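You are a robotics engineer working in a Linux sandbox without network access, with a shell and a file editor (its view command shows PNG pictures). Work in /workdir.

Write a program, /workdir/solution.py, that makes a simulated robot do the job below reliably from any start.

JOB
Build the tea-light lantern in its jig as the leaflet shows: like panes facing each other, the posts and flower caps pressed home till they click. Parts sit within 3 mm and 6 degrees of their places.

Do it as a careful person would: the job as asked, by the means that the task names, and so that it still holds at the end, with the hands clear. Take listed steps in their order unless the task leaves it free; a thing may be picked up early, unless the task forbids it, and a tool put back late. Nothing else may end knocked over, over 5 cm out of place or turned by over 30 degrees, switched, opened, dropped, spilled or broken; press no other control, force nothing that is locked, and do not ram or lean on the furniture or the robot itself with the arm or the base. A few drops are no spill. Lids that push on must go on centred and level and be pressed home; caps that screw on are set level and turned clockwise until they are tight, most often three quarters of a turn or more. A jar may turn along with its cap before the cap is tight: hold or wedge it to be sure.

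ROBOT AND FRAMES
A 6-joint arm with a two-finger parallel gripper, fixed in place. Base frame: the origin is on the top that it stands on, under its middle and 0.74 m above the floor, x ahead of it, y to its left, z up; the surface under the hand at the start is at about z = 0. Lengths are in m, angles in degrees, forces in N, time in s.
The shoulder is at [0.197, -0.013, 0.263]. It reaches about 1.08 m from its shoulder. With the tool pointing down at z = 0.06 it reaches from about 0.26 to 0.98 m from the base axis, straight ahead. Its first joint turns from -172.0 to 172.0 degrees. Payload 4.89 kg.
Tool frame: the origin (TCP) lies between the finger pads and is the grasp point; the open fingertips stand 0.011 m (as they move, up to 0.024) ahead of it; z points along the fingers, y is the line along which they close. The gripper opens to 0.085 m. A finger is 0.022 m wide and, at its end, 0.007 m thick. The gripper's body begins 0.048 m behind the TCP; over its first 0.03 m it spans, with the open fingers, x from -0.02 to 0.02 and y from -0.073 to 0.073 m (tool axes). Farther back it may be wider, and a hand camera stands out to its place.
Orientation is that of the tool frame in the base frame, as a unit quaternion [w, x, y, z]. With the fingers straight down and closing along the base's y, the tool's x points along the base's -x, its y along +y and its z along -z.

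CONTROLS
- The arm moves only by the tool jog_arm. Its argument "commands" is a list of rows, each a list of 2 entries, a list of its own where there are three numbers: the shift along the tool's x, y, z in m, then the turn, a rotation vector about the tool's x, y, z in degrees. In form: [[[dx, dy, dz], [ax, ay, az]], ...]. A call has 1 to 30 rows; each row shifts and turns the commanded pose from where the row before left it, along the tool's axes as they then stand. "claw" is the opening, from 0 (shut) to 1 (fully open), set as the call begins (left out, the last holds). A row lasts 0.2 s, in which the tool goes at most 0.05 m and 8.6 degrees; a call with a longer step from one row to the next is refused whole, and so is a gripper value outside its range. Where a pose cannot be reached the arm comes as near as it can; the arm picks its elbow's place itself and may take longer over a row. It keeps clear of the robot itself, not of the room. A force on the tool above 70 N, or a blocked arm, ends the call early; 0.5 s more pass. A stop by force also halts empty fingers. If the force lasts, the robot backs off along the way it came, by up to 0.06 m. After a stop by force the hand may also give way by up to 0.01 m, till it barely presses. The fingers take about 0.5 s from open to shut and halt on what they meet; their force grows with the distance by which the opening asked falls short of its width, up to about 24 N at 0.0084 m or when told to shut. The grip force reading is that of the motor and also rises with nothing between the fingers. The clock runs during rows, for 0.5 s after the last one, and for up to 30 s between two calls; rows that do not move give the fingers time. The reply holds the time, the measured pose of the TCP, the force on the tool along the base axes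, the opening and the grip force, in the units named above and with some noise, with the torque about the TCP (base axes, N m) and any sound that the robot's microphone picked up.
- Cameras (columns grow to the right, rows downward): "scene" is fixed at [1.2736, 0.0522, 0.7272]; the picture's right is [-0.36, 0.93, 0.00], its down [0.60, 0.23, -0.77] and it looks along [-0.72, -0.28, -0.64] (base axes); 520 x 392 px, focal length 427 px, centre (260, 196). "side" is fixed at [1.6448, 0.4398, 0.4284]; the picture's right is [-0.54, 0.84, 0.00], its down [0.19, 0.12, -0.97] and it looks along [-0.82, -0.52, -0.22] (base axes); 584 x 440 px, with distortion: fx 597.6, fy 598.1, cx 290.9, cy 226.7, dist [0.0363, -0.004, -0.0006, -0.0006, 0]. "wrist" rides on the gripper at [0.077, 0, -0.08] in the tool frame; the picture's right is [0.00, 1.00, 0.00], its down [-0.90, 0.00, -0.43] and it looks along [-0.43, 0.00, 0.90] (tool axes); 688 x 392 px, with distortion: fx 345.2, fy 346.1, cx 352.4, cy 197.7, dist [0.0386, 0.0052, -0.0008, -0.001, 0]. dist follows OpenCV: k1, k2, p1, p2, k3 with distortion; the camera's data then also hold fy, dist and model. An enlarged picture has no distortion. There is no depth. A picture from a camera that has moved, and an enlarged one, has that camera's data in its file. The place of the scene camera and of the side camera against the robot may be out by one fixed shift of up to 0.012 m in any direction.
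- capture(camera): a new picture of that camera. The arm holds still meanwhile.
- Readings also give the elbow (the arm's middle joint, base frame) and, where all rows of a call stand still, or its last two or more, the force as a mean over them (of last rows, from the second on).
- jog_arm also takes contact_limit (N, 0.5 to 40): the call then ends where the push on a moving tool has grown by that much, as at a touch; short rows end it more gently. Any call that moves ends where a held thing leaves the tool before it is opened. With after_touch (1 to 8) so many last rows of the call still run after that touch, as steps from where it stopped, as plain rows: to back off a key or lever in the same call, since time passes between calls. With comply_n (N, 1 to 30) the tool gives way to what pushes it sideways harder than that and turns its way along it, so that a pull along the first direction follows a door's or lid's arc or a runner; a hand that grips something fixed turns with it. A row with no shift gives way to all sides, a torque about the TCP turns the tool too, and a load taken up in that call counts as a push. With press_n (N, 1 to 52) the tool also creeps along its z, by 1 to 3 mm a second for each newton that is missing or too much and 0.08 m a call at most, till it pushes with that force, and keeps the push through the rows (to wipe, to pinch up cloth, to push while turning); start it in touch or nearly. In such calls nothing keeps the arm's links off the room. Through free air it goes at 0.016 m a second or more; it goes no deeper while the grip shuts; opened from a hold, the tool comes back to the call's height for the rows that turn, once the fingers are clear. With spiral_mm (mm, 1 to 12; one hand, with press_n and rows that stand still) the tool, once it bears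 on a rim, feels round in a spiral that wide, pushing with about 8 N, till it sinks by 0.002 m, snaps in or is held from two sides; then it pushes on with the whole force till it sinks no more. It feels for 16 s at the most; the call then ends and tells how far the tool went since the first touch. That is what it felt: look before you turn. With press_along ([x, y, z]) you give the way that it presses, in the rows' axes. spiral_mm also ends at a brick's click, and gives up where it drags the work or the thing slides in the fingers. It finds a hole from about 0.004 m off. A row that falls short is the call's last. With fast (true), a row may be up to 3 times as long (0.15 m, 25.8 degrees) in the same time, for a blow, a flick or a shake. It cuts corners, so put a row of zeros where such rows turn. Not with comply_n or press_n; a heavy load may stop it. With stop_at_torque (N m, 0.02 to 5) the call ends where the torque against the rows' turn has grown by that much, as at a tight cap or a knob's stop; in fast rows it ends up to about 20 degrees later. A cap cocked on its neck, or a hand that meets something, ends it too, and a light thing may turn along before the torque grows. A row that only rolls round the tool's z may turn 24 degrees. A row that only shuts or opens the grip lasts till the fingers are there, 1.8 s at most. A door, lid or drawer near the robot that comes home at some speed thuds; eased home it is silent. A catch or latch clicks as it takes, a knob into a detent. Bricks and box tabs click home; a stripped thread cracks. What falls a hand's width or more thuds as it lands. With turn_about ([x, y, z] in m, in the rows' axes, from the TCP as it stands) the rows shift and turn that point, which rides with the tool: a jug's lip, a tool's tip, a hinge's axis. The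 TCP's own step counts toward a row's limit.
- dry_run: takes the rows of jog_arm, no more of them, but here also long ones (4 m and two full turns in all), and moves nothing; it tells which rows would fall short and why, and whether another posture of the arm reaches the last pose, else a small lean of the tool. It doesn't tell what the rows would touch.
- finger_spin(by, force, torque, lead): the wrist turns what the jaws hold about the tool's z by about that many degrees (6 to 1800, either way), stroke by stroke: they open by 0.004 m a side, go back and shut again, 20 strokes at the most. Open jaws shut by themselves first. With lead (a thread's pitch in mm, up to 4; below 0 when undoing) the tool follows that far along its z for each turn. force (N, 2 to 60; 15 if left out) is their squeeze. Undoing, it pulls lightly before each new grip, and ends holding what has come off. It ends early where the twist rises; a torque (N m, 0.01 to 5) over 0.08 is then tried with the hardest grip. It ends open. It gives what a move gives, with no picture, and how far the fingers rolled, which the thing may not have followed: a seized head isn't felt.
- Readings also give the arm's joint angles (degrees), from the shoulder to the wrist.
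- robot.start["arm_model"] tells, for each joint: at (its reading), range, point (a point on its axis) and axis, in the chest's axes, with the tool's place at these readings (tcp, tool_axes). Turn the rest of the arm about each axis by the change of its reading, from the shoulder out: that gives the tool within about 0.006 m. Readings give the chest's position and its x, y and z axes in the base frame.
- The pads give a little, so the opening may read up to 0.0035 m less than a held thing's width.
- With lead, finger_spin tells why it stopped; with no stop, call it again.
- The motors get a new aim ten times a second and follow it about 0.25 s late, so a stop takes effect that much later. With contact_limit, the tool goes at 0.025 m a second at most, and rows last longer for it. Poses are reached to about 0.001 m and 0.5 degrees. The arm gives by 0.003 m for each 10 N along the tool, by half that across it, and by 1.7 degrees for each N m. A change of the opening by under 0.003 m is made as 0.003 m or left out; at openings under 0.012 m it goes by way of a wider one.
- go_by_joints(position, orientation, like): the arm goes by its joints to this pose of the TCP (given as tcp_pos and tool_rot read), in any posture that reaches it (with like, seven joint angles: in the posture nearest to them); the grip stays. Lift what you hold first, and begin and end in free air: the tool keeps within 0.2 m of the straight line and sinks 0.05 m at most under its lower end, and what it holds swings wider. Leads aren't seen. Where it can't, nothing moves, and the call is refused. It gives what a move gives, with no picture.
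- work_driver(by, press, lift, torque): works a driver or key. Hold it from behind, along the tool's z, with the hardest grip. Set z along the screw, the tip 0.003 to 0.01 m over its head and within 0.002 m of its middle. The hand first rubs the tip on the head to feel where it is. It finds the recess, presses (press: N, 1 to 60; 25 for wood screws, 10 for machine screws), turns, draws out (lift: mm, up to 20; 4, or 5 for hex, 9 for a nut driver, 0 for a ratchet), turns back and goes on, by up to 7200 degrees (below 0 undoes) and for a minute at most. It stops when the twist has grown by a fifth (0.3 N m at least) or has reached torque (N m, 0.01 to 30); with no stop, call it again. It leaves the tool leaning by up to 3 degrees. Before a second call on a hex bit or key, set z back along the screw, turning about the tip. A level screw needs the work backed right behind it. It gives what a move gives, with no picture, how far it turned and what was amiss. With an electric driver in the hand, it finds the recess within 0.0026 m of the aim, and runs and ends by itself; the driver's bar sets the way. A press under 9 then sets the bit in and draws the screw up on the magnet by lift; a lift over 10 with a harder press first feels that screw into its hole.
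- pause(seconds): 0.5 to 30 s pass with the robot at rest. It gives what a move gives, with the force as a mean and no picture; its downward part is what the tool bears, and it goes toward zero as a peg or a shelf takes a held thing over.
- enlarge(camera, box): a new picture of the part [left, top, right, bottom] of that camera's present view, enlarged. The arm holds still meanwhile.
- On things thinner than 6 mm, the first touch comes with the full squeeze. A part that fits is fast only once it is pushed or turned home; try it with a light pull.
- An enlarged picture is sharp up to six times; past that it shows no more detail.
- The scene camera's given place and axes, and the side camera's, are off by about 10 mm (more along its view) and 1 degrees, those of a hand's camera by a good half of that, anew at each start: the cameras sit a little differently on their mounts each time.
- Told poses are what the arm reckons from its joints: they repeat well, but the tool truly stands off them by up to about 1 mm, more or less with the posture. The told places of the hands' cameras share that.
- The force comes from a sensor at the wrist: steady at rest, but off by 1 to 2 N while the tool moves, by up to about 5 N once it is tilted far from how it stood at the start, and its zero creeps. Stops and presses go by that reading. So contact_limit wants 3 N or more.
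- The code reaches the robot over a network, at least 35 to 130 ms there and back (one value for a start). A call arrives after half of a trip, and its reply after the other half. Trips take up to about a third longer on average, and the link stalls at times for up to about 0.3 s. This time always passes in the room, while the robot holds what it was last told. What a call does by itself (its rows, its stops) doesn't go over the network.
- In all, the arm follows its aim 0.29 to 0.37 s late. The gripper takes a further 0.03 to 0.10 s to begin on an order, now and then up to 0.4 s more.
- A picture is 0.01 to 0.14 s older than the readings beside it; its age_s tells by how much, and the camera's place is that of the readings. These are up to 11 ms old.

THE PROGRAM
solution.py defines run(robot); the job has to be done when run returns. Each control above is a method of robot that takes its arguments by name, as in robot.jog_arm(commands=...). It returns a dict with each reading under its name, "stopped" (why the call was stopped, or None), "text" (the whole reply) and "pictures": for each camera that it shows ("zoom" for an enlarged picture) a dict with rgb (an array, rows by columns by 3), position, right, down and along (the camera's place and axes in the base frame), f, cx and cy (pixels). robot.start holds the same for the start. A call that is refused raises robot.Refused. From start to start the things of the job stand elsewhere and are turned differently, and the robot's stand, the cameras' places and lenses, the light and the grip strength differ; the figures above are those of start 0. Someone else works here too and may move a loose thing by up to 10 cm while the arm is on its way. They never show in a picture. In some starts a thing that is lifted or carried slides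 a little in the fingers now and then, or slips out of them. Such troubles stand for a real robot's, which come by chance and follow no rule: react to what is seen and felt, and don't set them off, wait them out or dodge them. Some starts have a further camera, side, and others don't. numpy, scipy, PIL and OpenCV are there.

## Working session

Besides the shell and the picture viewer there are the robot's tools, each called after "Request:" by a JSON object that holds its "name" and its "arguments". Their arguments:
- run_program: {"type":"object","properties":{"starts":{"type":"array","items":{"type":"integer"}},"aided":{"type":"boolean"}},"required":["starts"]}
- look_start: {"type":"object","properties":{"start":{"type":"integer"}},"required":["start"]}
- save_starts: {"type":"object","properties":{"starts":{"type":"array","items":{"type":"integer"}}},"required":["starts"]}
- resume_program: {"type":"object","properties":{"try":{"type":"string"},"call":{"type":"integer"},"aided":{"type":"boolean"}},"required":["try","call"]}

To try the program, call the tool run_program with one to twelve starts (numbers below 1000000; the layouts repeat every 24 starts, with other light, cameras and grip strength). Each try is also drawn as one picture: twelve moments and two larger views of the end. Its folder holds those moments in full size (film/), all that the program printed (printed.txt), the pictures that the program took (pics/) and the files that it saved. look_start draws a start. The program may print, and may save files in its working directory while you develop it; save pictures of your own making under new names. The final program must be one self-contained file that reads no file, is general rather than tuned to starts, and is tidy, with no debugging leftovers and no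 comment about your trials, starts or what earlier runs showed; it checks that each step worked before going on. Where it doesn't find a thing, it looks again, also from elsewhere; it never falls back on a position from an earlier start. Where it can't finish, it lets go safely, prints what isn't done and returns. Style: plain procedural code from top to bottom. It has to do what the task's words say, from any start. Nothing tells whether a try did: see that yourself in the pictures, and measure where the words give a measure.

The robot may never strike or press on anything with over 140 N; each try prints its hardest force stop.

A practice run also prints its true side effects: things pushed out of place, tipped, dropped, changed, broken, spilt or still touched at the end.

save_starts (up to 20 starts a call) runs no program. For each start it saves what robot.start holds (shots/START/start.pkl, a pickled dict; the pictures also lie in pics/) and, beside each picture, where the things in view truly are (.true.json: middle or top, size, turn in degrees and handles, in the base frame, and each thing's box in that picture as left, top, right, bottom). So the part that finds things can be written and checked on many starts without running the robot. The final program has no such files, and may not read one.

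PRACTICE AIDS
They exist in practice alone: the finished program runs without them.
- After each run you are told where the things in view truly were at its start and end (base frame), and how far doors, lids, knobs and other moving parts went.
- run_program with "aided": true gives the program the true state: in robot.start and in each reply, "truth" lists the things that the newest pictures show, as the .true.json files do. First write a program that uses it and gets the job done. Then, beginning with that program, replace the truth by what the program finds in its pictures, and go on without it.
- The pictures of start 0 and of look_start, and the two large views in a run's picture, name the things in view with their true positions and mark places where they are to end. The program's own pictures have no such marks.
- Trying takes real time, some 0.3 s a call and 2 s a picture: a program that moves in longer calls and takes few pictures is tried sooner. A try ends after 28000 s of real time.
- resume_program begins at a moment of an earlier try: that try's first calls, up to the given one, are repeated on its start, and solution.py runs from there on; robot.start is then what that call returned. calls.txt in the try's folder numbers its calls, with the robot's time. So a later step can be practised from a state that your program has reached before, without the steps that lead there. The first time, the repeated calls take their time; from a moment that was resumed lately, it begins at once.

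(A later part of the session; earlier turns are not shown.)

Request:
{"name": "run_program", "arguments": {"starts": [122,123,124,125,126,127,128,129,130,131,132,133]}}

```text
start 122: the program ran to its end; ended at 520 s after 345 calls; force stops 0; side effects: none; picture: runs/048_start122/film.png
truly, at the start (base frame, m): brass cup middle [0.639, -0.122, 0.006], turned 7.0 degrees; pink tea light middle [0.542, -0.1, 0.008], turned -101.0 degrees; orange pane middle [0.394, -0.388, 0.054], turned -175.0 degrees; blue pane middle [0.279, -0.399, 0.054], turned -175.0 degrees; orange pane middle [0.284, -0.456, 0.054], turned -175.0 degrees; blue pane middle [0.399, -0.445, 0.054], turned -175.0 degrees; roof frame middle [0.715, -0.258, 0.011], turned -177.0 degrees; corner post middle [0.406, -0.176, 0.068], turned 163.0 degrees; corner post middle [0.354, -0.16, 0.068], turned 163.0 degrees; corner post middle [0.301, -0.144, 0.068], turned 163.0 degrees; corner post middle [0.249, -0.128, 0.068], turned 163.0 degrees; flower cap middle [0.924, -0.175, 0.026], turned 167.0 degrees; flower cap middle [0.912, -0.226, 0.026], turned -143.0 degrees; flower cap middle [0.9, -0.276, 0.026], turned -93.0 degrees; flower cap middle [0.889, -0.327, 0.026], turned -43.0 degrees; post stand middle [0.327, -0.152, 0.01], turned 163.0 degrees
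truly, at the end (base frame, m): brass cup middle [0.551, -0.285, 0.033], turned -9.0 degrees; pink tea light middle [0.55, -0.285, 0.037], turned -118.0 degrees; orange pane middle [0.55, -0.334, 0.075], turned 179.0 degrees; blue pane middle [0.502, -0.286, 0.075], turned -91.0 degrees; orange pane middle [0.55, -0.238, 0.075], turned 180.0 degrees; blue pane middle [0.598, -0.286, 0.075], turned -91.0 degrees; roof frame middle [0.55, -0.286, 0.136], turned 180.0 degrees; corner post middle [0.502, -0.333, 0.075], turned 180.0 degrees; corner post middle [0.598, -0.334, 0.075], turned 179.0 degrees; corner post middle [0.599, -0.238, 0.075], turned 179.0 degrees; corner post middle [0.503, -0.237, 0.075], turned 180.0 degrees; flower cap middle [0.598, -0.334, 0.144], turned 134.0 degrees; flower cap middle [0.502, -0.334, 0.144], turned -144.0 degrees; flower cap middle [0.599, -0.238, 0.144], turned -96.0 degrees; flower cap middle [0.503, -0.238, 0.144], turned -60.0 degrees; lantern foot middle [0.55, -0.285, 0.02], turned 180.0 degrees
The lantern is built.

start 123: the program ran to its end; ended at 610 s after 363 calls; force stops 0; side effects: none; picture: runs/048_start123/film.png
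truly, at the start (base frame, m): brass cup middle [0.364, -0.585, 0.006], turned -99.0 degrees; pink tea light middle [0.043, -0.666, 0.008], turned -97.0 degrees; orange pane middle [0.354, -0.836, 0.054], turned -112.0 degrees; blue pane middle [0.311, -0.943, 0.054], turned -112.0 degrees; orange pane middle [0.364, -0.964, 0.054], turned -112.0 degrees; blue pane middle [0.407, -0.857, 0.054], turned -112.0 degrees; roof frame middle [0.155, -0.288, 0.011], turned 85.0 degrees; corner post middle [0.077, -0.747, 0.068], turned -73.0 degrees; corner post middle [0.093, -0.799, 0.068], turned -73.0 degrees; corner post middle [0.109, -0.852, 0.068], turned -73.0 degrees; corner post middle [0.125, -0.905, 0.068], turned -73.0 degrees; flower cap middle [0.296, -0.265, 0.026], turned -106.0 degrees; flower cap middle [0.346, -0.279, 0.026], turned -56.0 degrees; flower cap middle [0.396, -0.294, 0.026], turned -6.0 degrees; flower cap middle [0.445, -0.308, 0.026], turned 44.0 degrees; lantern foot middle [0.235, -0.6, 0.02], turned -90.0 degrees
truly, at the end (base frame, m): brass cup middle [0.235, -0.6, 0.033], turned -115.0 degrees; pink tea light middle [0.235, -0.6, 0.037], turned -68.0 degrees; orange pane middle [0.283, -0.601, 0.075], turned 90.0 degrees; blue pane middle [0.234, -0.648, 0.075], turned 180.0 degrees; orange pane middle [0.188, -0.601, 0.075], turned 90.0 degrees; blue pane middle [0.236, -0.553, 0.075], turned 180.0 degrees; roof frame middle [0.235, -0.601, 0.136], turned 90.0 degrees; corner post middle [0.283, -0.649, 0.075], turned -90.0 degrees; corner post middle [0.283, -0.553, 0.075], turned -90.0 degrees; corner post middle [0.187, -0.552, 0.075], turned -90.0 degrees; corner post middle [0.187, -0.648, 0.075], turned -90.0 degrees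; flower cap middle [0.283, -0.649, 0.144], turned -105.0 degrees; flower cap middle [0.283, -0.553, 0.144], turned -55.0 degrees; flower cap middle [0.187, -0.553, 0.144], turned -6.0 degrees; flower cap middle [0.187, -0.649, 0.144], turned 15.0 degrees; lantern foot middle [0.235, -0.6, 0.02], turned -90.0 degrees
The post: it slipped out of the fingers.
The lantern is built.

start 124: the program ran to its end; ended at 585 s after 387 calls; force stops 0; side effects: none; picture: runs/048_start124/film.png
truly, at the start (base frame, m): brass cup middle [0.708, -0.192, 0.006], turned 113.0 degrees; pink tea light middle [0.751, -0.099, 0.008], turned 116.0 degrees; orange pane middle [0.34, -0.332, 0.054], turned -150.0 degrees; blue pane middle [0.241, -0.39, 0.054], turned -150.0 degrees; orange pane middle [0.27, -0.439, 0.054], turned -150.0 degrees; blue pane middle [0.369, -0.381, 0.054], turned -150.0 degrees; roof frame middle [0.783, -0.421, 0.011], turned 94.0 degrees; corner post middle [0.474, -0.085, 0.068], turned -155.0 degrees; corner post middle [0.424, -0.108, 0.068], turned -155.0 degrees; corner post middle [0.374, -0.131, 0.068], turned -155.0 degrees; corner post middle [0.324, -0.155, 0.068], turned -155.0 degrees; flower cap middle [0.965, -0.148, 0.026], turned 168.0 degrees; flower cap middle [0.955, -0.199, 0.026], turned -142.0 degrees; flower cap middle [0.944, -0.25, 0.026], turned -92.0 degrees; flower cap middle [0.933, -0.301, 0.026], turned -42.0 degrees; pane stand middle [0.305, -0.386, 0.013], turned -150.0 degrees
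truly, at the end (base frame, m): brass cup middle [0.55, -0.285, 0.033], turned 99.0 degrees; pink tea light middle [0.551, -0.286, 0.037], turned 72.0 degrees; orange pane middle [0.551, -0.334, 0.075], turned 180.0 degrees; blue pane middle [0.503, -0.286, 0.075], turned -90.0 degrees; orange pane middle [0.551, -0.237, 0.075], turned 180.0 degrees; blue pane middle [0.598, -0.286, 0.075], turned -90.0 degrees; roof frame middle [0.551, -0.286, 0.136], turned 90.0 degrees; corner post middle [0.599, -0.334, 0.075], turned -180.0 degrees; corner post middle [0.599, -0.238, 0.075], turned 180.0 degrees; corner post middle [0.503, -0.334, 0.075], turned 180.0 degrees; corner post middle [0.503, -0.238, 0.075], turned -179.0 degrees; flower cap middle [0.503, -0.334, 0.144], turned 135.0 degrees; flower cap middle [0.599, -0.334, 0.144], turned -176.0 degrees; flower cap middle [0.503, -0.238, 0.144], turned -110.0 degrees; flower cap middle [0.599, -0.238, 0.144], turned -45.0 degrees; lantern foot middle [0.551, -0.286, 0.02], turned 180.0 degrees
The roof frame: it slipped out of the fingers.
The roof frame: it slipped out of the fingers.
The lantern is built.

start 125: the program ran to its end; ended at 169 s after 99 calls; force stops 3, the hardest at 95 N; side effects: none; picture: runs/048_start125/film.png
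truly, at the start (base frame, m): brass cup middle [0.412, -0.315, 0.006], turned -73.0 degrees; pink tea light middle [0.283, 0.003, 0.008], turned -91.0 degrees; orange pane middle [0.815, -0.124, 0.054], turned 9.0 degrees; blue pane middle [0.928, -0.106, 0.054], turned 9.0 degrees; orange pane middle [0.919, -0.05, 0.054], turned 9.0 degrees; blue pane middle [0.806, -0.068, 0.054], turned 9.0 degrees; roof frame middle [0.434, -0.055, 0.011], turned -111.0 degrees; corner post middle [0.812, -0.309, 0.068], turned 0.0 degrees; corner post middle [0.867, -0.31, 0.068], turned 0.0 degrees; corner post middle [0.922, -0.31, 0.068], turned 0.0 degrees; corner post middle [0.977, -0.31, 0.068], turned 0.0 degrees; flower cap middle [0.278, -0.353, 0.026], turned 5.0 degrees; flower cap middle [0.273, -0.301, 0.026], turned 55.0 degrees; flower cap middle [0.269, -0.25, 0.026], turned 105.0 degrees; flower cap middle [0.265, -0.198, 0.026], turned 155.0 degrees; peg strip middle [0.271, -0.276, 0.014], turned 5.0 degrees
truly, at the end (base frame, m): brass cup middle [0.412, -0.315, 0.006], turned -73.0 degrees; pink tea light middle [0.283, 0.003, 0.008], turned -91.0 degrees; orange pane middle [0.815, -0.124, 0.054], turned 9.0 degrees; blue pane middle [0.928, -0.106, 0.054], turned 9.0 degrees; orange pane middle [0.919, -0.05, 0.054], turned 9.0 degrees; blue pane middle [0.806, -0.068, 0.054], turned 9.0 degrees; roof frame middle [0.434, -0.055, 0.011], turned -111.0 degrees; corner post middle [0.812, -0.309, 0.068], turned 0.0 degrees; corner post middle [0.867, -0.31, 0.068], turned 0.0 degrees; corner post middle [0.922, -0.31, 0.068], turned 0.0 degrees; corner post middle [0.977, -0.31, 0.068], turned 0.0 degrees; flower cap middle [0.278, -0.353, 0.026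], turned 5.0 degrees; flower cap middle [0.273, -0.301, 0.026], turned 55.0 degrees; flower cap middle [0.269, -0.25, 0.026], turned 105.0 degrees; flower cap middle [0.265, -0.198, 0.026], turned 155.0 degrees; leaflet middle [0.539, 0.17, 0.133], turned -4.0 degrees
The survey: the arm did not get where it was sent.
The survey: the arm did not get where it was sent.
The survey: the arm did not get where it was sent.
Stopped, as the things on the table could not all be found. Not done: cup, tea light, post, post, post, post, pane, pane, pane, pane, roof frame, cap, cap, cap, cap.

start 126: the program ran to its end; ended at 512 s after 338 calls; force stops 0; side effects: none; picture: runs/048_start126/film.png
truly, at the start (base frame, m): brass cup middle [0.408, -0.417, 0.006], turned -55.0 degrees; pink tea light middle [0.271, -0.133, 0.008], turned -59.0 degrees; orange pane middle [0.801, -0.295, 0.054], turned -58.0 degrees; blue pane middle [0.861, -0.393, 0.054], turned -58.0 degrees; orange pane middle [0.91, -0.363, 0.054], turned -58.0 degrees; blue pane middle [0.849, -0.265, 0.054], turned -58.0 degrees; roof frame middle [0.453, -0.137, 0.011], turned -137.0 degrees; corner post middle [0.632, -0.52, 0.068], turned -28.0 degrees; corner post middle [0.68, -0.546, 0.068], turned -28.0 degrees; corner post middle [0.728, -0.572, 0.068], turned -28.0 degrees; corner post middle [0.777, -0.599, 0.068], turned -28.0 degrees; flower cap middle [0.364, 0.054, 0.026], turned -69.0 degrees; flower cap middle [0.412, 0.073, 0.026], turned -19.0 degrees; flower cap middle [0.46, 0.092, 0.026], turned 31.0 degrees; flower cap middle [0.509, 0.111, 0.026], turned 81.0 degrees; lantern foot middle [0.59, -0.258, 0.02], turned -45.0 degrees
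truly, at the end (base frame, m): brass cup middle [0.591, -0.259, 0.033], turned -25.0 degrees; pink tea light middle [0.59, -0.259, 0.037], turned -78.0 degrees; orange pane middle [0.625, -0.225, 0.075], turned -45.0 degrees; blue pane middle [0.626, -0.292, 0.075], turned -135.0 degrees; orange pane middle [0.557, -0.292, 0.075], turned -45.0 degrees; blue pane middle [0.557, -0.225, 0.075], turned -135.0 degrees; roof frame middle [0.591, -0.259, 0.136], turned -135.0 degrees; corner post middle [0.591, -0.191, 0.075], turned -45.0 degrees; corner post middle [0.659, -0.258, 0.075], turned -45.0 degrees; corner post middle [0.523, -0.258, 0.075], turned -45.0 degrees; corner post middle [0.591, -0.326, 0.075], turned 45.0 degrees; flower cap middle [0.591, -0.327, 0.144], turned -105.0 degrees; flower cap middle [0.659, -0.259, 0.144], turned -54.0 degrees; flower cap middle [0.591, -0.192, 0.144], turned -5.0 degrees; flower cap middle [0.523, -0.259, 0.144], turned 30.0 degrees; lantern foot middle [0.591, -0.258, 0.02], turned -45.0 degrees
The lantern is built.

start 127: the program ran to its end; ended at 631 s after 388 calls; force stops 0; side effects: none; picture: runs/048_start127/film.png
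truly, at the start (base frame, m): brass cup middle [0.472, 0.347, 0.006], turned -17.0 degrees; pink tea light middle [0.565, 0.422, 0.008], turned -103.0 degrees; orange pane middle [0.435, 0.005, 0.054], turned -117.0 degrees; blue pane middle [0.383, -0.098, 0.054], turned -117.0 degrees; orange pane middle [0.433, -0.124, 0.054], turned -117.0 degrees; blue pane middle [0.486, -0.021, 0.054], turned -117.0 degrees; roof frame middle [0.772, 0.324, 0.011], turned 106.0 degrees; corner post middle [0.4, 0.181, 0.068], turned -159.0 degrees; corner post middle [0.349, 0.161, 0.068], turned -159.0 degrees; corner post middle [0.297, 0.141, 0.068], turned -159.0 degrees; corner post middle [0.246, 0.121, 0.068], turned -159.0 degrees; flower cap middle [0.748, 0.584, 0.026], turned -138.0 degrees; flower cap middle [0.782, 0.545, 0.026], turned -88.0 degrees; flower cap middle [0.817, 0.506, 0.026], turned -38.0 degrees; flower cap middle [0.852, 0.468, 0.026], turned 12.0 degrees; post stand middle [0.323, 0.151, 0.01], turned -159.0 degrees
truly, at the end (base frame, m): brass cup middle [0.591, 0.187, 0.033], turned -33.0 degrees; pink tea light middle [0.591, 0.188, 0.037], turned -167.0 degrees; orange pane middle [0.625, 0.153, 0.075], turned -135.0 degrees; blue pane middle [0.557, 0.154, 0.075], turned -45.0 degrees; orange pane middle [0.557, 0.222, 0.075], turned -134.0 degrees; blue pane middle [0.625, 0.222, 0.075], turned -45.0 degrees; roof frame middle [0.592, 0.188, 0.136], turned 135.0 degrees; corner post middle [0.591, 0.12, 0.075], turned -135.0 degrees; corner post middle [0.659, 0.188, 0.075], turned -135.0 degrees; corner post middle [0.591, 0.255, 0.075], turned -135.0 degrees; corner post middle [0.523, 0.187, 0.075], turned -135.0 degrees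; flower cap middle [0.592, 0.12, 0.144], turned -180.0 degrees; flower cap middle [0.66, 0.188, 0.144], turned -115.0 degrees; flower cap middle [0.524, 0.187, 0.144], turned -50.0 degrees; flower cap middle [0.592, 0.255, 0.144], turned 0.0 degrees; lantern foot middle [0.591, 0.188, 0.02], turned -135.0 degrees
The post: it slipped out of the fingers.
The roof frame: it slipped out of the fingers.
The lantern is built.

start 128: the program ran to its end; ended at 508 s after 337 calls; force stops 0; side effects: none; picture: runs/048_start128/film.png
truly, at the start (base frame, m): brass cup middle [0.609, 0.002, 0.006], turned 20.0 degrees; pink tea light middle [0.84, 0.002, 0.008], turned -47.0 degrees; orange pane middle [0.338, -0.22, 0.054], turned -170.0 degrees; blue pane middle [0.225, -0.239, 0.054], turned -170.0 degrees; orange pane middle [0.234, -0.295, 0.054], turned -170.0 degrees; blue pane middle [0.348, -0.276, 0.054], turned -170.0 degrees; roof frame middle [0.801, -0.233, 0.011], turned -151.0 degrees; corner post middle [0.434, -0.057, 0.068], turned 151.0 degrees; corner post middle [0.386, -0.03, 0.068], turned 151.0 degrees; corner post middle [0.338, -0.003, 0.068], turned 151.0 degrees; corner post middle [0.29, 0.024, 0.068], turned 151.0 degrees; flower cap middle [0.951, -0.092, 0.026], turned -171.0 degrees; flower cap middle [0.959, -0.143, 0.026], turned -121.0 degrees; flower cap middle [0.967, -0.194, 0.026], turned -71.0 degrees; flower cap middle [0.975, -0.246, 0.026], turned -21.0 degrees; lantern foot middle [0.549, -0.185, 0.02], turned -180.0 degrees
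truly, at the end (base frame, m): brass cup middle [0.55, -0.185, 0.033], turned 6.0 degrees; pink tea light middle [0.55, -0.186, 0.037], turned -103.0 degrees; orange pane middle [0.549, -0.234, 0.075], turned -180.0 degrees; blue pane middle [0.501, -0.186, 0.075], turned -90.0 degrees; orange pane middle [0.549, -0.137, 0.075], turned -180.0 degrees; blue pane middle [0.597, -0.185, 0.075], turned -90.0 degrees; roof frame middle [0.55, -0.186, 0.136], turned -180.0 degrees; corner post middle [0.501, -0.233, 0.075], turned -180.0 degrees; corner post middle [0.597, -0.233, 0.075], turned -179.0 degrees; corner post middle [0.597, -0.137, 0.075], turned 180.0 degrees; corner post middle [0.501, -0.137, 0.075], turned -180.0 degrees; flower cap middle [0.502, -0.234, 0.144], turned 165.0 degrees; flower cap middle [0.598, -0.234, 0.144], turned -145.0 degrees; flower cap middle [0.502, -0.138, 0.144], turned -80.0 degrees; flower cap middle [0.598, -0.138, 0.144], turned 0.0 degrees; lantern foot middle [0.549, -0.185, 0.02], turned -180.0 degrees
The lantern is built.

start 129: the program ran to its end; ended at 528 s after 346 calls; force stops 0; side effects: none; picture: runs/048_start129/film.png
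truly, at the start (base frame, m): brass cup middle [0.791, -0.124, 0.006], turned 40.0 degrees; pink tea light middle [0.605, -0.102, 0.008], turned 65.0 degrees; orange pane middle [0.291, -0.339, 0.054], turned -160.0 degrees; blue pane middle [0.182, -0.377, 0.054], turned -160.0 degrees; orange pane middle [0.201, -0.431, 0.054], turned -160.0 degrees; blue pane middle [0.31, -0.392, 0.054], turned -160.0 degrees; roof frame middle [0.758, -0.317, 0.011], turned -58.0 degrees; corner post middle [0.419, -0.071, 0.068], turned -161.0 degrees; corner post middle [0.367, -0.089, 0.068], turned -161.0 degrees; corner post middle [0.315, -0.107, 0.068], turned -161.0 degrees; corner post middle [0.263, -0.125, 0.068], turned -161.0 degrees; flower cap middle [0.932, -0.213, 0.026], turned -178.0 degrees; flower cap middle [0.934, -0.265, 0.026], turned -128.0 degrees; flower cap middle [0.936, -0.317, 0.026], turned -78.0 degrees; flower cap middle [0.937, -0.369, 0.026], turned -28.0 degrees; pane stand middle [0.246, -0.385, 0.013], turned -160.0 degrees
truly, at the end (base frame, m): brass cup middle [0.55, -0.285, 0.033], turned 9.0 degrees; pink tea light middle [0.551, -0.286, 0.037], turned 34.0 degrees; orange pane middle [0.55, -0.237, 0.075], turned 180.0 degrees; blue pane middle [0.502, -0.286, 0.075], turned -90.0 degrees; orange pane middle [0.549, -0.334, 0.075], turned -180.0 degrees; blue pane middle [0.597, -0.286, 0.075], turned -90.0 degrees; roof frame middle [0.55, -0.286, 0.136], turned -90.0 degrees; corner post middle [0.502, -0.334, 0.075], turned 180.0 degrees; corner post middle [0.598, -0.334, 0.075], turned -180.0 degrees; corner post middle [0.598, -0.238, 0.075], turned 180.0 degrees; corner post middle [0.502, -0.238, 0.075], turned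 180.0 degrees; flower cap middle [0.502, -0.334, 0.144], turned 165.0 degrees; flower cap middle [0.598, -0.334, 0.144], turned -161.0 degrees; flower cap middle [0.502, -0.238, 0.144], turned -95.0 degrees; flower cap middle [0.598, -0.238, 0.144], turned -60.0 degrees; lantern foot middle [0.55, -0.286, 0.02], turned 180.0 degrees
The lantern is built.

start 130: the program ran to its end; ended at 486 s after 336 calls; force stops 0; side effects: none; picture: runs/048_start130/film.png
truly, at the start (base frame, m): brass cup middle [0.666, -0.038, 0.006], turned 130.0 degrees; pink tea light middle [0.634, -0.167, 0.008], turned 167.0 degrees; orange pane middle [0.38, -0.336, 0.054], turned 168.0 degrees; blue pane middle [0.267, -0.313, 0.054], turned 168.0 degrees; orange pane middle [0.256, -0.368, 0.054], turned 168.0 degrees; blue pane middle [0.368, -0.392, 0.054], turned 168.0 degrees; roof frame middle [0.733, -0.345, 0.011], turned 166.0 degrees; corner post middle [0.428, -0.09, 0.068], turned -155.0 degrees; corner post middle [0.378, -0.113, 0.068], turned -155.0 degrees; corner post middle [0.328, -0.135, 0.068], turned -155.0 degrees; corner post middle [0.278, -0.158, 0.068], turned -155.0 degrees; flower cap middle [0.872, -0.181, 0.026], turned -148.0 degrees; flower cap middle [0.899, -0.225, 0.026], turned -98.0 degrees; flower cap middle [0.927, -0.269, 0.026], turned -48.0 degrees; flower cap middle [0.955, -0.312, 0.026], turned 2.0 degrees; pane stand middle [0.318, -0.352, 0.013], turned 168.0 degrees
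truly, at the end (base frame, m): brass cup middle [0.55, -0.286, 0.033], turned 104.0 degrees; pink tea light middle [0.551, -0.286, 0.037], turned -176.0 degrees; orange pane middle [0.551, -0.333, 0.075], turned -180.0 degrees; blue pane middle [0.503, -0.285, 0.075], turned -90.0 degrees; orange pane middle [0.551, -0.238, 0.075], turned -180.0 degrees; blue pane middle [0.599, -0.286, 0.075], turned -90.0 degrees; roof frame middle [0.551, -0.285, 0.136], turned 180.0 degrees; corner post middle [0.599, -0.333, 0.075], turned -180.0 degrees; corner post middle [0.503, -0.333, 0.075], turned -180.0 degrees; corner post middle [0.599, -0.237, 0.075], turned 180.0 degrees; corner post middle [0.503, -0.237, 0.075], turned -90.0 degrees; flower cap middle [0.503, -0.333, 0.144], turned 180.0 degrees; flower cap middle [0.599, -0.333, 0.144], turned -130.0 degrees; flower cap middle [0.599, -0.237, 0.144], turned -64.0 degrees; flower cap middle [0.503, -0.237, 0.144], turned -15.0 degrees; lantern foot middle [0.551, -0.285, 0.02], turned -180.0 degrees
The lantern is built.

start 131: the program ran to its end; ended at 539 s after 362 calls; force stops 0; side effects: none; picture: runs/048_start131/film.png
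truly, at the start (base frame, m): brass cup middle [0.539, -0.423, 0.006], turned 175.0 degrees; pink tea light middle [0.712, -0.452, 0.008], turned -11.0 degrees; orange pane middle [0.337, -0.371, 0.054], turned 176.0 degrees; blue pane middle [0.222, -0.363, 0.054], turned 176.0 degrees; orange pane middle [0.218, -0.42, 0.054], turned 176.0 degrees; blue pane middle [0.333, -0.427, 0.054], turned 176.0 degrees; roof frame middle [0.677, -0.323, 0.011], turned 83.0 degrees; corner post middle [0.366, -0.232, 0.068], turned 151.0 degrees; corner post middle [0.318, -0.205, 0.068], turned 151.0 degrees; corner post middle [0.27, -0.178, 0.068], turned 151.0 degrees; corner post middle [0.222, -0.151, 0.068], turned 151.0 degrees; flower cap middle [0.882, -0.163, 0.026], turned -143.0 degrees; flower cap middle [0.913, -0.204, 0.026], turned -93.0 degrees; flower cap middle [0.945, -0.246, 0.026], turned -43.0 degrees; flower cap middle [0.976, -0.288, 0.026], turned 7.0 degrees; lantern foot middle [0.5, -0.285, 0.02], turned 180.0 degrees
truly, at the end (base frame, m): brass cup middle [0.501, -0.286, 0.033], turned -178.0 degrees; pink tea light middle [0.501, -0.286, 0.037], turned -12.0 degrees; orange pane middle [0.501, -0.334, 0.075], turned 180.0 degrees; blue pane middle [0.452, -0.285, 0.075], turned -90.0 degrees; orange pane middle [0.501, -0.238, 0.075], turned -180.0 degrees; blue pane middle [0.549, -0.286, 0.075], turned -90.0 degrees; roof frame middle [0.501, -0.286, 0.136], turned 90.0 degrees; corner post middle [0.452, -0.333, 0.075], turned 180.0 degrees; corner post middle [0.548, -0.334, 0.075], turned 180.0 degrees; corner post middle [0.549, -0.238, 0.075], turned 180.0 degrees; corner post middle [0.453, -0.237, 0.075], turned 180.0 degrees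; flower cap middle [0.453, -0.334, 0.144], turned 180.0 degrees; flower cap middle [0.549, -0.334, 0.144], turned -115.0 degrees; flower cap middle [0.549, -0.238, 0.144], turned -80.0 degrees; flower cap middle [0.453, -0.238, 0.144], turned -19.0 degrees; lantern foot middle [0.501, -0.286, 0.02], turned 180.0 degrees
The cup: it slipped out of the fingers.
The lantern is built.

start 132: the program ran to its end; ended at 528 s after 340 calls; force stops 0; side effects: none; picture: runs/048_start132/film.png
truly, at the start (base frame, m): brass cup middle [0.742, -0.228, 0.006], turned -164.0 degrees; pink tea light middle [0.513, -0.02, 0.008], turned 72.0 degrees; orange pane middle [0.721, -0.388, 0.054], turned -45.0 degrees; blue pane middle [0.803, -0.469, 0.054], turned -45.0 degrees; orange pane middle [0.843, -0.428, 0.054], turned -45.0 degrees; blue pane middle [0.761, -0.348, 0.054], turned -45.0 degrees; roof frame middle [0.393, -0.375, 0.011], turned -51.0 degrees; corner post middle [0.563, -0.456, 0.068], turned -51.0 degrees; corner post middle [0.598, -0.498, 0.068], turned -51.0 degrees; corner post middle [0.633, -0.54, 0.068], turned -51.0 degrees; corner post middle [0.668, -0.583, 0.068], turned -51.0 degrees; flower cap middle [0.369, 0.028, 0.026], turned -63.0 degrees; flower cap middle [0.416, 0.052, 0.026], turned -13.0 degrees; flower cap middle [0.462, 0.076, 0.026], turned 37.0 degrees; flower cap middle [0.508, 0.1, 0.026], turned 87.0 degrees; peg strip middle [0.439, 0.064, 0.014], turned -63.0 degrees
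truly, at the end (base frame, m): brass cup middle [0.591, -0.259, 0.033], turned -178.0 degrees; pink tea light middle [0.591, -0.258, 0.037], turned 74.0 degrees; orange pane middle [0.625, -0.225, 0.075], turned -45.0 degrees; blue pane middle [0.625, -0.292, 0.075], turned 45.0 degrees; orange pane middle [0.557, -0.293, 0.075], turned -45.0 degrees; blue pane middle [0.557, -0.225, 0.075], turned -135.0 degrees; roof frame middle [0.591, -0.259, 0.136], turned -45.0 degrees; corner post middle [0.591, -0.326, 0.075], turned -45.0 degrees; corner post middle [0.523, -0.259, 0.075], turned -45.0 degrees; corner post middle [0.591, -0.191, 0.075], turned -45.0 degrees; corner post middle [0.659, -0.258, 0.075], turned -45.0 degrees; flower cap middle [0.591, -0.327, 0.144], turned -75.0 degrees; flower cap middle [0.659, -0.259, 0.144], turned -10.0 degrees; flower cap middle [0.591, -0.191, 0.144], turned 40.0 degrees; flower cap middle [0.523, -0.259, 0.144], turned 60.0 degrees; lantern foot middle [0.591, -0.258, 0.02], turned -45.0 degrees
The lantern is built.

start 133: the program ran to its end; ended at 488 s after 335 calls; force stops 0; side effects: none; picture: runs/048_start133/film.png
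truly, at the start (base frame, m): brass cup middle [0.58, 0.385, 0.006], turned -74.0 degrees; pink tea light middle [0.637, 0.498, 0.008], turned 129.0 degrees; orange pane middle [0.466, 0.068, 0.054], turned -150.0 degrees; blue pane middle [0.366, 0.01, 0.054], turned -150.0 degrees; orange pane middle [0.395, -0.039, 0.054], turned -150.0 degrees; blue pane middle [0.494, 0.019, 0.054], turned -150.0 degrees; roof frame middle [0.78, 0.265, 0.011], turned 70.0 degrees; corner post middle [0.383, 0.192, 0.068], turned -131.0 degrees; corner post middle [0.347, 0.15, 0.068], turned -131.0 degrees; corner post middle [0.311, 0.109, 0.068], turned -131.0 degrees; corner post middle [0.275, 0.067, 0.068], turned -131.0 degrees; flower cap middle [0.775, 0.5, 0.026], turned -102.0 degrees; flower cap middle [0.826, 0.489, 0.026], turned -52.0 degrees; flower cap middle [0.877, 0.479, 0.026], turned -2.0 degrees; flower cap middle [0.928, 0.468, 0.026], turned 48.0 degrees; pane stand middle [0.43, 0.015, 0.013], turned -150.0 degrees
truly, at the end (base frame, m): brass cup middle [0.556, 0.223, 0.033], turned -89.0 degrees; pink tea light middle [0.557, 0.223, 0.037], turned 70.0 degrees; orange pane middle [0.522, 0.256, 0.075], turned -135.0 degrees; blue pane middle [0.522, 0.188, 0.075], turned -45.0 degrees; orange pane middle [0.59, 0.19, 0.075], turned -135.0 degrees; blue pane middle [0.59, 0.257, 0.075], turned -45.0 degrees; roof frame middle [0.556, 0.223, 0.136], turned 45.0 degrees; corner post middle [0.556, 0.155, 0.075], turned -135.0 degrees; corner post middle [0.624, 0.223, 0.075], turned -135.0 degrees; corner post middle [0.556, 0.291, 0.075], turned -135.0 degrees; corner post middle [0.488, 0.223, 0.075], turned -45.0 degrees; flower cap middle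 [0.556, 0.156, 0.144], turned -119.0 degrees; flower cap middle [0.624, 0.224, 0.144], turned -70.0 degrees; flower cap middle [0.556, 0.291, 0.144], turned -5.0 degrees; flower cap middle [0.488, 0.223, 0.144], turned 46.0 degrees; lantern foot middle [0.556, 0.223, 0.02], turned -135.0 degrees
The lantern is built.
```

```bash
cd /workdir && ls && ls runs | tail -20 && cat runs/048_start125/printed.txt && head -80 runs/048_start125/calls.txt
```

```text
__pycache__
det.pkl
e1.py
e10.py
e11.py
e12.py
e13.py
e2.py
e3.py
e4.py
e5.py
e6.py
e7.py
e8.py
e9.py
ed.py
eq.py
exp.py
final_a.py
final_b.py
k10.pkl
last.sh
lay.py
layouts.pkl
lib0.py
m6_cam.npy
m6_tcp.npy
mk.sh
o1.txt
o2.txt
off.py
p1.py
p2.py
p3.py
p4.py
panes.pkl
pics
pole2.pkl
posts.py
r2.py
rep.py
roof2.json
runs
sh.py
sheet.py
shots
sim.py
solution.py
src
src_v0
src_v1
src_v2
src_v3
src_v4
src_v5
src_v6
st.py
start0
t1.py
t10.py
t11.py
t12.py
t13.py
t14.py
t15.py
t16.py
t17.py
t18.py
t19.py
t2.py
t20.py
t21.py
t22.py
t23.py
t24.py
t25.py
t26.py
t27.py
t28.py
t29.py
t3.py
t30.py
t31.py
t32.py
t33.py
t34.py
t35.py
t36.py
t37.py
t38.py
t39.py
t4.py
t40.py
t41.py
t42.py
t43.py
t44.py
t45.py
t46.py
t47.py
t48.py
t5.py
t6.py
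t7.py
t8.py
t9.py
tab.py
views.pkl
vis0.py
x_drop.py
x_drop2.py
x_flat.py
x_tip.py
047_start114
047_start115
047_start116
047_start117
047_start118
047_start119
047_start120
047_start121
048_start122
048_start123
048_start124
048_start125
048_start126
048_start127
048_start128
048_start129
048_start130
048_start131
048_start132
048_start133
The survey: the arm did not get where it was sent.
The survey: the arm did not get where it was sent.
The survey: the arm did not get where it was sent.
Stopped, as the things on the table could not all be found. Not done: cup, tea light, post, post, post, post, pane, pane, pane, pane, roof frame, cap, cap, cap, cap.
1 0.9 s jog_arm
2 1.0 s capture
3 5.3 s jog_arm
4 5.4 s capture
5 8.7 s jog_arm
6 8.7 s enlarge
7 10.9 s jog_arm
8 10.9 s enlarge
9 14.9 s jog_arm
10 15.0 s enlarge
11 17.7 s jog_arm
12 17.8 s enlarge
13 20.2 s jog_arm
14 20.2 s enlarge
15 24.2 s jog_arm
16 24.2 s enlarge
17 26.4 s jog_arm
18 26.5 s enlarge
19 31.5 s jog_arm
20 31.5 s capture
21 31.7 s capture
22 33.6 s jog_arm
23 33.7 s capture
24 36.6 s jog_arm
25 36.7 s capture
26 40.0 s jog_arm
27 40.0 s capture
28 44.0 s jog_arm
29 44.1 s capture
30 47.5 s jog_arm
31 47.5 s capture
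32 52.8 s jog_arm
33 54.4 s jog_arm
34 54.4 s capture
35 59.9 s jog_arm
36 59.9 s capture
37 65.0 s jog_arm
38 65.1 s enlarge
39 67.2 s jog_arm
40 67.3 s enlarge
41 71.3 s jog_arm
42 71.3 s enlarge
43 74.1 s jog_arm
44 74.2 s enlarge
45 76.5 s jog_arm
46 76.6 s enlarge
47 80.5 s jog_arm
48 80.6 s enlarge
49 82.8 s jog_arm
50 82.8 s enlarge
51 87.8 s jog_arm
52 87.8 s capture
53 88.0 s capture
54 89.9 s jog_arm
55 90.0 s capture
56 92.9 s jog_arm
57 93.0 s capture
58 96.2 s jog_arm
59 96.3 s capture
60 100.2 s jog_arm
61 100.3 s capture
62 103.7 s jog_arm
63 103.8 s capture
64 109.1 s jog_arm
65 110.4 s jog_arm
66 110.5 s capture
67 115.8 s jog_arm
68 115.9 s capture
69 121.0 s jog_arm
70 121.1 s enlarge
71 123.2 s jog_arm
72 123.3 s enlarge
73 127.2 s jog_arm
74 127.3 s enlarge
75 130.1 s jog_arm
76 130.1 s enlarge
77 132.5 s jog_arm
78 132.6 s enlarge
79 136.5 s jog_arm
80 136.6 s enlarge
```

```bash
cd /workdir && wc -l src/*.py && cat src/10_base.py src/40_plan.py
```

```text
  142 src/10_base.py
  219 src/20_edges.py
  121 src/25_search.py
  203 src/30_models.py
  197 src/40_plan.py
  181 src/50_look.py
  329 src/60_job.py
  119 src/dev.py
 1511 total
"""Build the tea-light lantern: cup, tea light, posts, panes, roof frame and flower caps.

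Things are found by their colours, measured by their edges with the wrist camera, measured again
in the hand, set in by feel, and looked at once more. Lengths are in m, angles in degrees.
"""
import cv2
import numpy as np
from scipy.ndimage import gaussian_filter1d
from scipy.optimize import least_squares
from scipy.spatial.transform import Rotation

UP = np.array([0.0, 0.0, 1.0])

# The arm: first joint's axis, shoulder height, link lengths and wrist offsets.
AXIS, SHOULDER_Z = np.array([0.06, 0.0, 0.0]), 0.263
UPPER_ARM, FOREARM, SIDE_OFFSET, WRIST_LINK, TOOL_LENGTH = 0.425, 0.392, 0.134, 0.100, 0.242
FULL_OPENING = 0.0852

# Its base plate and its mast as boxes: a point, half length, half width, bottom and top.
BODY = [((0, -0.035, 0), (0.152, 0.185, 0, 0.098)), ((-0.1, -0.18, 0), (0.036, 0.036, 0, 1.5))]

# The wrist camera's nominal place, and its right, down and along axes, in the tool frame.
LENS_AT = np.array([0.077, 0.0, -0.079])
LENS_AXES = Rotation.from_matrix(np.array([[0, 1, 0], [-0.9028, 0, -0.43], [-0.43, 0, 0.9028]]).T).as_matrix()

now = {}      # the robot, its readings, its aim, its load, and the trail of the part that is on its way
known = {}    # the poses of the things that have been found
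seen_in = {}  # the wrist picture in which each of them was last found
waiting = {}  # for each kind of part, the places in its stand that are still filled
built = []    # the parts that are set in


class Trouble(Exception):
    """A step has not worked."""


# ---------------------------------------------------------------- poses (4 x 4 matrices)

def pose(position=(0, 0, 0), turn=(0, 0, 0)):
    """The pose at a position with a rotation vector; of several rows, as many poses."""
    T = np.zeros(np.broadcast(position, turn).shape[:-1] + (4, 4))
    T[..., :3, :3], T[..., :3, 3], T[..., 3, 3] = Rotation.from_rotvec(turn, degrees=True).as_matrix(), position, 1
    return T


def spin(yaw):
    return pose(turn=yaw * UP)


def shifted(T, shift):
    moved = T.copy()
    moved[:3, 3] += shift
    return moved


def raised(T, height):
    return shifted(T, height * UP)


def inverse(T):
    return np.linalg.inv(T)


def carry(T, points):
    origin = T[:3, 3] if T.ndim == 2 else T[:, None, :3, 3]
    return np.asarray(points, float) @ T[..., :3, :3].swapaxes(-1, -2) + origin


def turn_of(T):
    return Rotation.from_matrix(T[:3, :3]).as_rotvec(degrees=True)


def gap(A, B):
    return np.linalg.norm(A[:3, 3] - B[:3, 3])


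def angle_between(A, B):
    return np.linalg.norm(turn_of(inverse(A) @ B))


def wrap(angle):
    return (angle + 180) % 360 - 180


def hand(position, heading, tilt=0.0):
    """Fingers down and the camera facing the heading; tilt swings the fingertips that way and lowers the camera."""
    return pose(position, heading * UP) @ pose(turn=(0, 180 - tilt, 0))


def grid(*axes):
    return np.stack(np.meshgrid(*axes, indexing="ij"), -1).reshape(-1, len(axes)).astype(float)


def copies(points, places):
    return (np.reshape(places, (-1, 1, 3)) + points).reshape(-1, 3)


# ---------------------------------------------------------------- moving the tool

def read(reply):
    w, x, y, z = reply["tool_rot"]
    now["at"] = pose(reply["tcp_pos"], Rotation.from_quat([x, y, z, w]).as_rotvec(degrees=True))
    now["width"] = reply["gripper_width"]
    now["clicked"] = now.get("clicked") or any(word in str(reply.get("heard")) for word in ("snap", "click"))
    return reply


def line(A, B, step=0.045):
    turn = turn_of(inverse(A) @ B)
    count = int(max(1, np.ceil(gap(A, B) / step), np.ceil(np.linalg.norm(turn) / 8.3)))
    return [shifted(A @ pose(turn=turn * k), (B - A)[:3, 3] * k) for k in np.arange(1, count + 1) / count]


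def rows_through(poses):
    changes = [inverse(A) @ B for A, B in zip([now["aim"]] + poses, poses)]
    return [[T[:3, 3].tolist(), turn_of(T).tolist()] for T in changes]


def move(*poses, step=0.045, rest=0, opening=None, **options):
    """Take the tool through these poses, then stand still for some rows. Tells if it was stopped."""
    ends = (now["aim"], *poses)
    rows = rows_through([T for A, B in zip(ends, poses) for T in line(A, B, step)]) + [[[0, 0, 0], [0, 0, 0]]] * rest
    if opening is not None:
        options["claw"] = min(1.0, opening / FULL_OPENING)
    for first in range(0, len(rows), 30):
        stopped = read(now["robot"].jog_arm(commands=rows[first:first + 30], **options))["stopped"]
        if stopped:
            break
    on_aim = not stopped and gap(ends[-1], now["at"]) < 0.0008 and angle_between(ends[-1], now["at"]) < 0.5
    now["aim"] = ends[-1] if on_aim else now["at"]
    if now["load"]:
        now["trail"][1:] = [now["at"][:3, 3]]
        if "left the tool" in str(stopped) or now["width"] < 0.001:
            now["load"] = None
            raise Trouble("it slipped out of the fingers")
    return bool(stopped)


def fingertip(opening):
    """How far the fingertips stand ahead of the TCP at an opening."""
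    return np.interp(opening, [0, 0.02, 0.032, 0.047, 0.06, 0.072, 0.085],
                     [0.0238, 0.0237, 0.023, 0.0215, 0.019, 0.016, 0.011])


# ---------------------------------------------------------------- choosing poses and ways

def posture(T):
    """For a tool pose: the first and last joints, the stretch from shoulder to wrist, and the arm's links as balls."""
    wrist = T[:3, 3] - TOOL_LENGTH * T[:3, 2]
    x, y, _ = wrist - AXIS
    swing = np.arctan2(y, x) - np.arcsin(min(1.0, SIDE_OFFSET / np.hypot(x, y)))
    out, left = np.array([np.cos(swing), np.sin(swing), 0]), np.array([-np.sin(swing), np.cos(swing), 0])
    link = np.cross(T[:3, 2], left)
    link /= np.linalg.norm(link)
    knuckle = wrist - WRIST_LINK * link
    ahead, above = (knuckle - AXIS) @ out, knuckle[2] - SHOULDER_Z
    stretch = np.hypot(ahead, above) * np.sign(ahead)
    roll = np.arctan2(np.cross(link, -T[:3, 0]) @ T[:3, 2], -link @ T[:3, 0])
    bend = np.arccos(np.clip((stretch ** 2 + UPPER_ARM ** 2 - FOREARM ** 2) / (2 * stretch * UPPER_ARM), -1, 1))
    rise = np.arctan2(above, ahead) + bend
    elbow = AXIS + SHOULDER_Z * UP + UPPER_ARM * (np.cos(rise) * out + np.sin(rise) * UP)
    links = np.vstack([wrist, knuckle, np.linspace(knuckle - SIDE_OFFSET * left, elbow, 9), elbow + 0.15 * left])
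    return np.degrees(swing), np.degrees(roll), stretch, np.c_[links, [0.06] * 11 + [0.08]]


def hand_balls(opening, load=None):
    """Fingers, gripper, camera and any load (a part and its pose) as balls in the tool frame: x, y, z, radius."""
    finger = [(0.007, 0.0035, 0.004, 0.004), (0.007, 0.004, 0.012, 0.004), (0.005, 0.006, 0.021, 0.006),
              (0.005, 0.007, 0.032, 0.007), (0.004, 0.016, 0.052, 0.015)]
    balls = [(x * sx, (opening / 2 + y) * sy, fingertip(opening) - back, radius)
             for x, y, back, radius in finger for sx in (-1, 1) for sy in (-1, 1)]
    balls += [(0, (0.04 + opening / 6) * sy, -0.06, 0.022) for sy in (-1, 1)]
    balls += [(0, 0, -back, 0.042) for back in (0.09, 0.13, 0.17)] + [(0.078, 0, -0.093, 0.03)]
    if load:
        half_x, half_y, bottom, top = load[0]["size"]
        corners = carry(load[1], grid(np.linspace(-half_x, half_x, 5), np.linspace(-half_y, half_y, 5), [bottom, top]))
        balls += np.c_[corners, np.zeros(len(corners))].tolist()
    return np.array(balls)


def lowest(T, balls):
    return (carry(T, balls[:, :3])[:, 2] - balls[:, 3]).min()


def parts_in_place():
    """The kinds and poses of the parts that are built in or waiting."""
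    return ([(part["kind"], known["foot"] @ part["seat"]) for part in built]
            + [(kind, known[kind] @ pose(slot)) for kind in PARTS if kind in known for slot in waiting[kind]])


def facing_leaflet(T):
    """The pose of the square foot, turned so that its y points towards the leaflet."""
    return max((T @ spin(yaw) for yaw in range(0, 360, 90)), key=lambda T: (inverse(T) @ known["leaflet"])[1, 3])


def obstacles(but=None):
    """What stands on the table as boxes (inverse poses, half sizes), leaving out a part at this pose."""
    boxes = [(np.eye(4), (3, 3, -1, 0))] + [(pose(middle), size) for middle, size in BODY]
    if "foot" in known and "leaflet" in known:
        table = facing_leaflet(known["foot"])
        boxes += [(table @ pose(middle), size) for middle, size in SURROUNDINGS]
    for name, T in known.items():
        if name == "foot":
            boxes += [(T, size) for size in JIG]
        elif name == "leaflet":
            boxes += [(T @ SHEET @ pose((0, 0.15, 0)), (0.225, 0.16, -0.02, 0.008)),
                      (T @ pose((0, 0.14, 0)), (0.22, 0.06, 0, 0.14))]
        elif name in STANDS:
            boxes.append((T, (*STANDS[name][:2], 0, STANDS[name][2])))
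    boxes += [(T, PARTS[kind]["size"]) for kind, T in parts_in_place() if but is None or gap(T, but) > 0.001]
    return (np.array([inverse(T @ pose((low + high) / 2 * UP)) for T, (_, _, low, high) in boxes]),
            np.array([(x, y, (high - low) / 2) for _, (x, y, low, high) in boxes]))


def distances(points, boxes):
    """How far each point (columns) lies outside each box (rows)."""
    frames, halves = boxes
    outside = np.abs(carry(frames, points)) - halves[:, None]
    return np.linalg.norm(np.maximum(outside, 0), axis=2) + np.minimum(outside.max(2), 0)


def room(T, balls, boxes):
    """The distance from each box to the hand and the arm at a tool pose."""
    balls = np.vstack([np.c_[carry(T, balls[:, :3]), balls[:, 3]], posture(T)[3]])
    return (distances(balls[:, :3], boxes) - balls[:, 3]).min(1)


def strain(T):
    """What a tool pose costs for being near the arm's limits; infinite if it is out of reach."""
    swing, roll, stretch, _ = posture(T)
    ahead, across = (T[:3, 3] - AXIS) @ spin(swing)[:3, 0], T[:3, 2] @ spin(swing)[:3, 1]
    in_range = 0.17 < stretch < 0.808 and abs(roll) < 172 and abs(swing) < 125
    clear_of_itself = ahead > 0.16 and across > -0.8 and T[2, 2] < -0.4
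    if not (in_range and clear_of_itself):
        return np.inf
    return max(0, stretch - 0.77, 0.22 - stretch) * 50 + max(0, abs(roll) - 150) / 40


def cost(T, balls, boxes):
    """What a tool pose costs for strain, for crowding, and for the wrist's turn from where it is now."""
    total = strain(T)
    if total < np.inf:
        free = room(T, balls, boxes)
        total += np.inf if free.min() < 0.0005 else 4 * np.sum(np.maximum(0, 1 - free / 0.02) ** 2)
    return total + abs(posture(T)[1] - posture(now["aim"])[1]) / 400


def cost_from_above(T, balls, boxes):
    """The cost of a tool pose that is reached from above."""
    total = cost(raised(T, 0.002), balls, boxes)
    above = (within_reach(raised(T, height)) for height in (0.05, 0.15))
    if total < np.inf and min(room(there, balls, boxes).min() for there in above) < 0.002:
        return np.inf
    return total


def easiest(choices):
    """The choice (cost, ...) that costs least, without its cost."""
    best = min(choices, key=lambda choice: choice[0], default=[np.inf])
    if best[0] == np.inf:
        raise Trouble("the hand has no room or reach for it")
    return best[1:]


def within_reach(T):
    """The pose, drawn in or pushed out until the arm reaches it."""
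    out = (T[:3, 3] - AXIS) * [1, 1, 0]
    for _ in range(20):
        stretch = posture(T)[2]
        if 0.17 < stretch < 0.808:
            break
        T = shifted(T, out / np.linalg.norm(out) * (0.01 if stretch < 0.5 else -0.01))
    return T


def arc(A, B, bulge):
    """A way round the base that keeps the last joint inside its range, and swings out by the bulge."""
    def terms(T):
        x, y, z = T[:3, 3] - AXIS
        heading = np.degrees(np.arctan2(-T[0, 1], T[1, 1]))
        swing, roll, _, _ = posture(T)
        rest = turn_of(inverse(hand((0, 0, 0), heading)) @ T)
        return np.array([np.arctan2(y, x), np.hypot(x, y), z, swing - roll + wrap(heading - swing + roll), *rest])

    def between(k):
        bearing, radius, z, heading, *rest = a + (b - a) * k
        radius += bulge * np.sin(np.pi * k)
        return hand(AXIS + [radius * np.cos(bearing), radius * np.sin(bearing), z], heading) @ pose(turn=rest)

    a, b = terms(A), terms(B)
    length = np.linalg.norm((b - a)[:3] * [max(a[1], b[1]), 1, 1]) + 2 * bulge
    count = int(max(1, np.ceil(length / 0.04), np.ceil(np.linalg.norm((b - a)[3:]) / 8)))
    return [within_reach(between(k)) for k in np.arange(1, count + 1) / count]


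def can_follow(way):
    """Ask the arm about a way on which the tool tilts so far that it might meet the robot itself."""
    if all(T[2, 2] < -0.75 for T in way):
        return True
    return "fall short" not in now["robot"].dry_run(commands=rows_through(way[::-1 - len(way) // 30][::-1]))["text"]


def way_to(goal, balls):
    """The lowest way to a pose that keeps well clear of everything, or else the least crowded one, if any.
    Longer ways pass above all the parts."""
    ends, boxes, crowded = (now["aim"], goal), obstacles(), []
    at_ends = [room(T, balls, boxes) for T in ends]
    far = np.hypot(*(goal - ends[0])[:2, 3]) > 0.12
    for height, bulge in grid(np.arange(0.17 if far else 0.05, 0.5, 0.04), [0, 0.08]):
        A, B = (within_reach(raised(T, max(0, height - lowest(T, balls)))) for T in ends)
        way = line(ends[0], A) + arc(A, B, bulge) + line(B, goal)
        way = [T for before, T in zip([ends[0]] + way, way) if not np.allclose(before, T, atol=1e-5)]
        free = np.array([room(T, balls, boxes) for T in way + [goal]])
        wish = [np.minimum(*(there + 0.2 * gap(T, end) for end, there in zip(ends, at_ends))) for T in way + [goal]]
        lack = (np.minimum(wish, 0.025) - free).max()
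        if np.all(free > np.minimum(0.005, np.minimum(*at_ends)) - 0.003) and can_follow(way):
            if lack < 0.003:
                return way
            crowded.append((lack, way))
    return easiest(crowded)[0] if crowded else None


def easiest_goal(choices, balls):
    """Of the cheaper of these choices (cost, pose), the first to which there is a way, if any."""
    for price, T in sorted(choices, key=lambda choice: choice[0])[:12]:
        if price < np.inf and way_to(T, balls) is not None:
            return T
    return None


def travel(goal, opening=None):
    """Go to a pose through free air and come to rest there. If something is in the way, what was seen is in doubt."""
    way = way_to(goal, hand_balls(max(now["width"], opening or 0), now["load"]))
    if way is None:
        raise Trouble("the arm has no free way")
    if move(*way, rest=4, opening=opening) or gap(goal, now["at"]) > 0.012:
        seen_in.clear()
        move(within_reach(raised(now["at"], 0.03)), step=0.01)
        raise Trouble("the arm did not get where it was sent")
```

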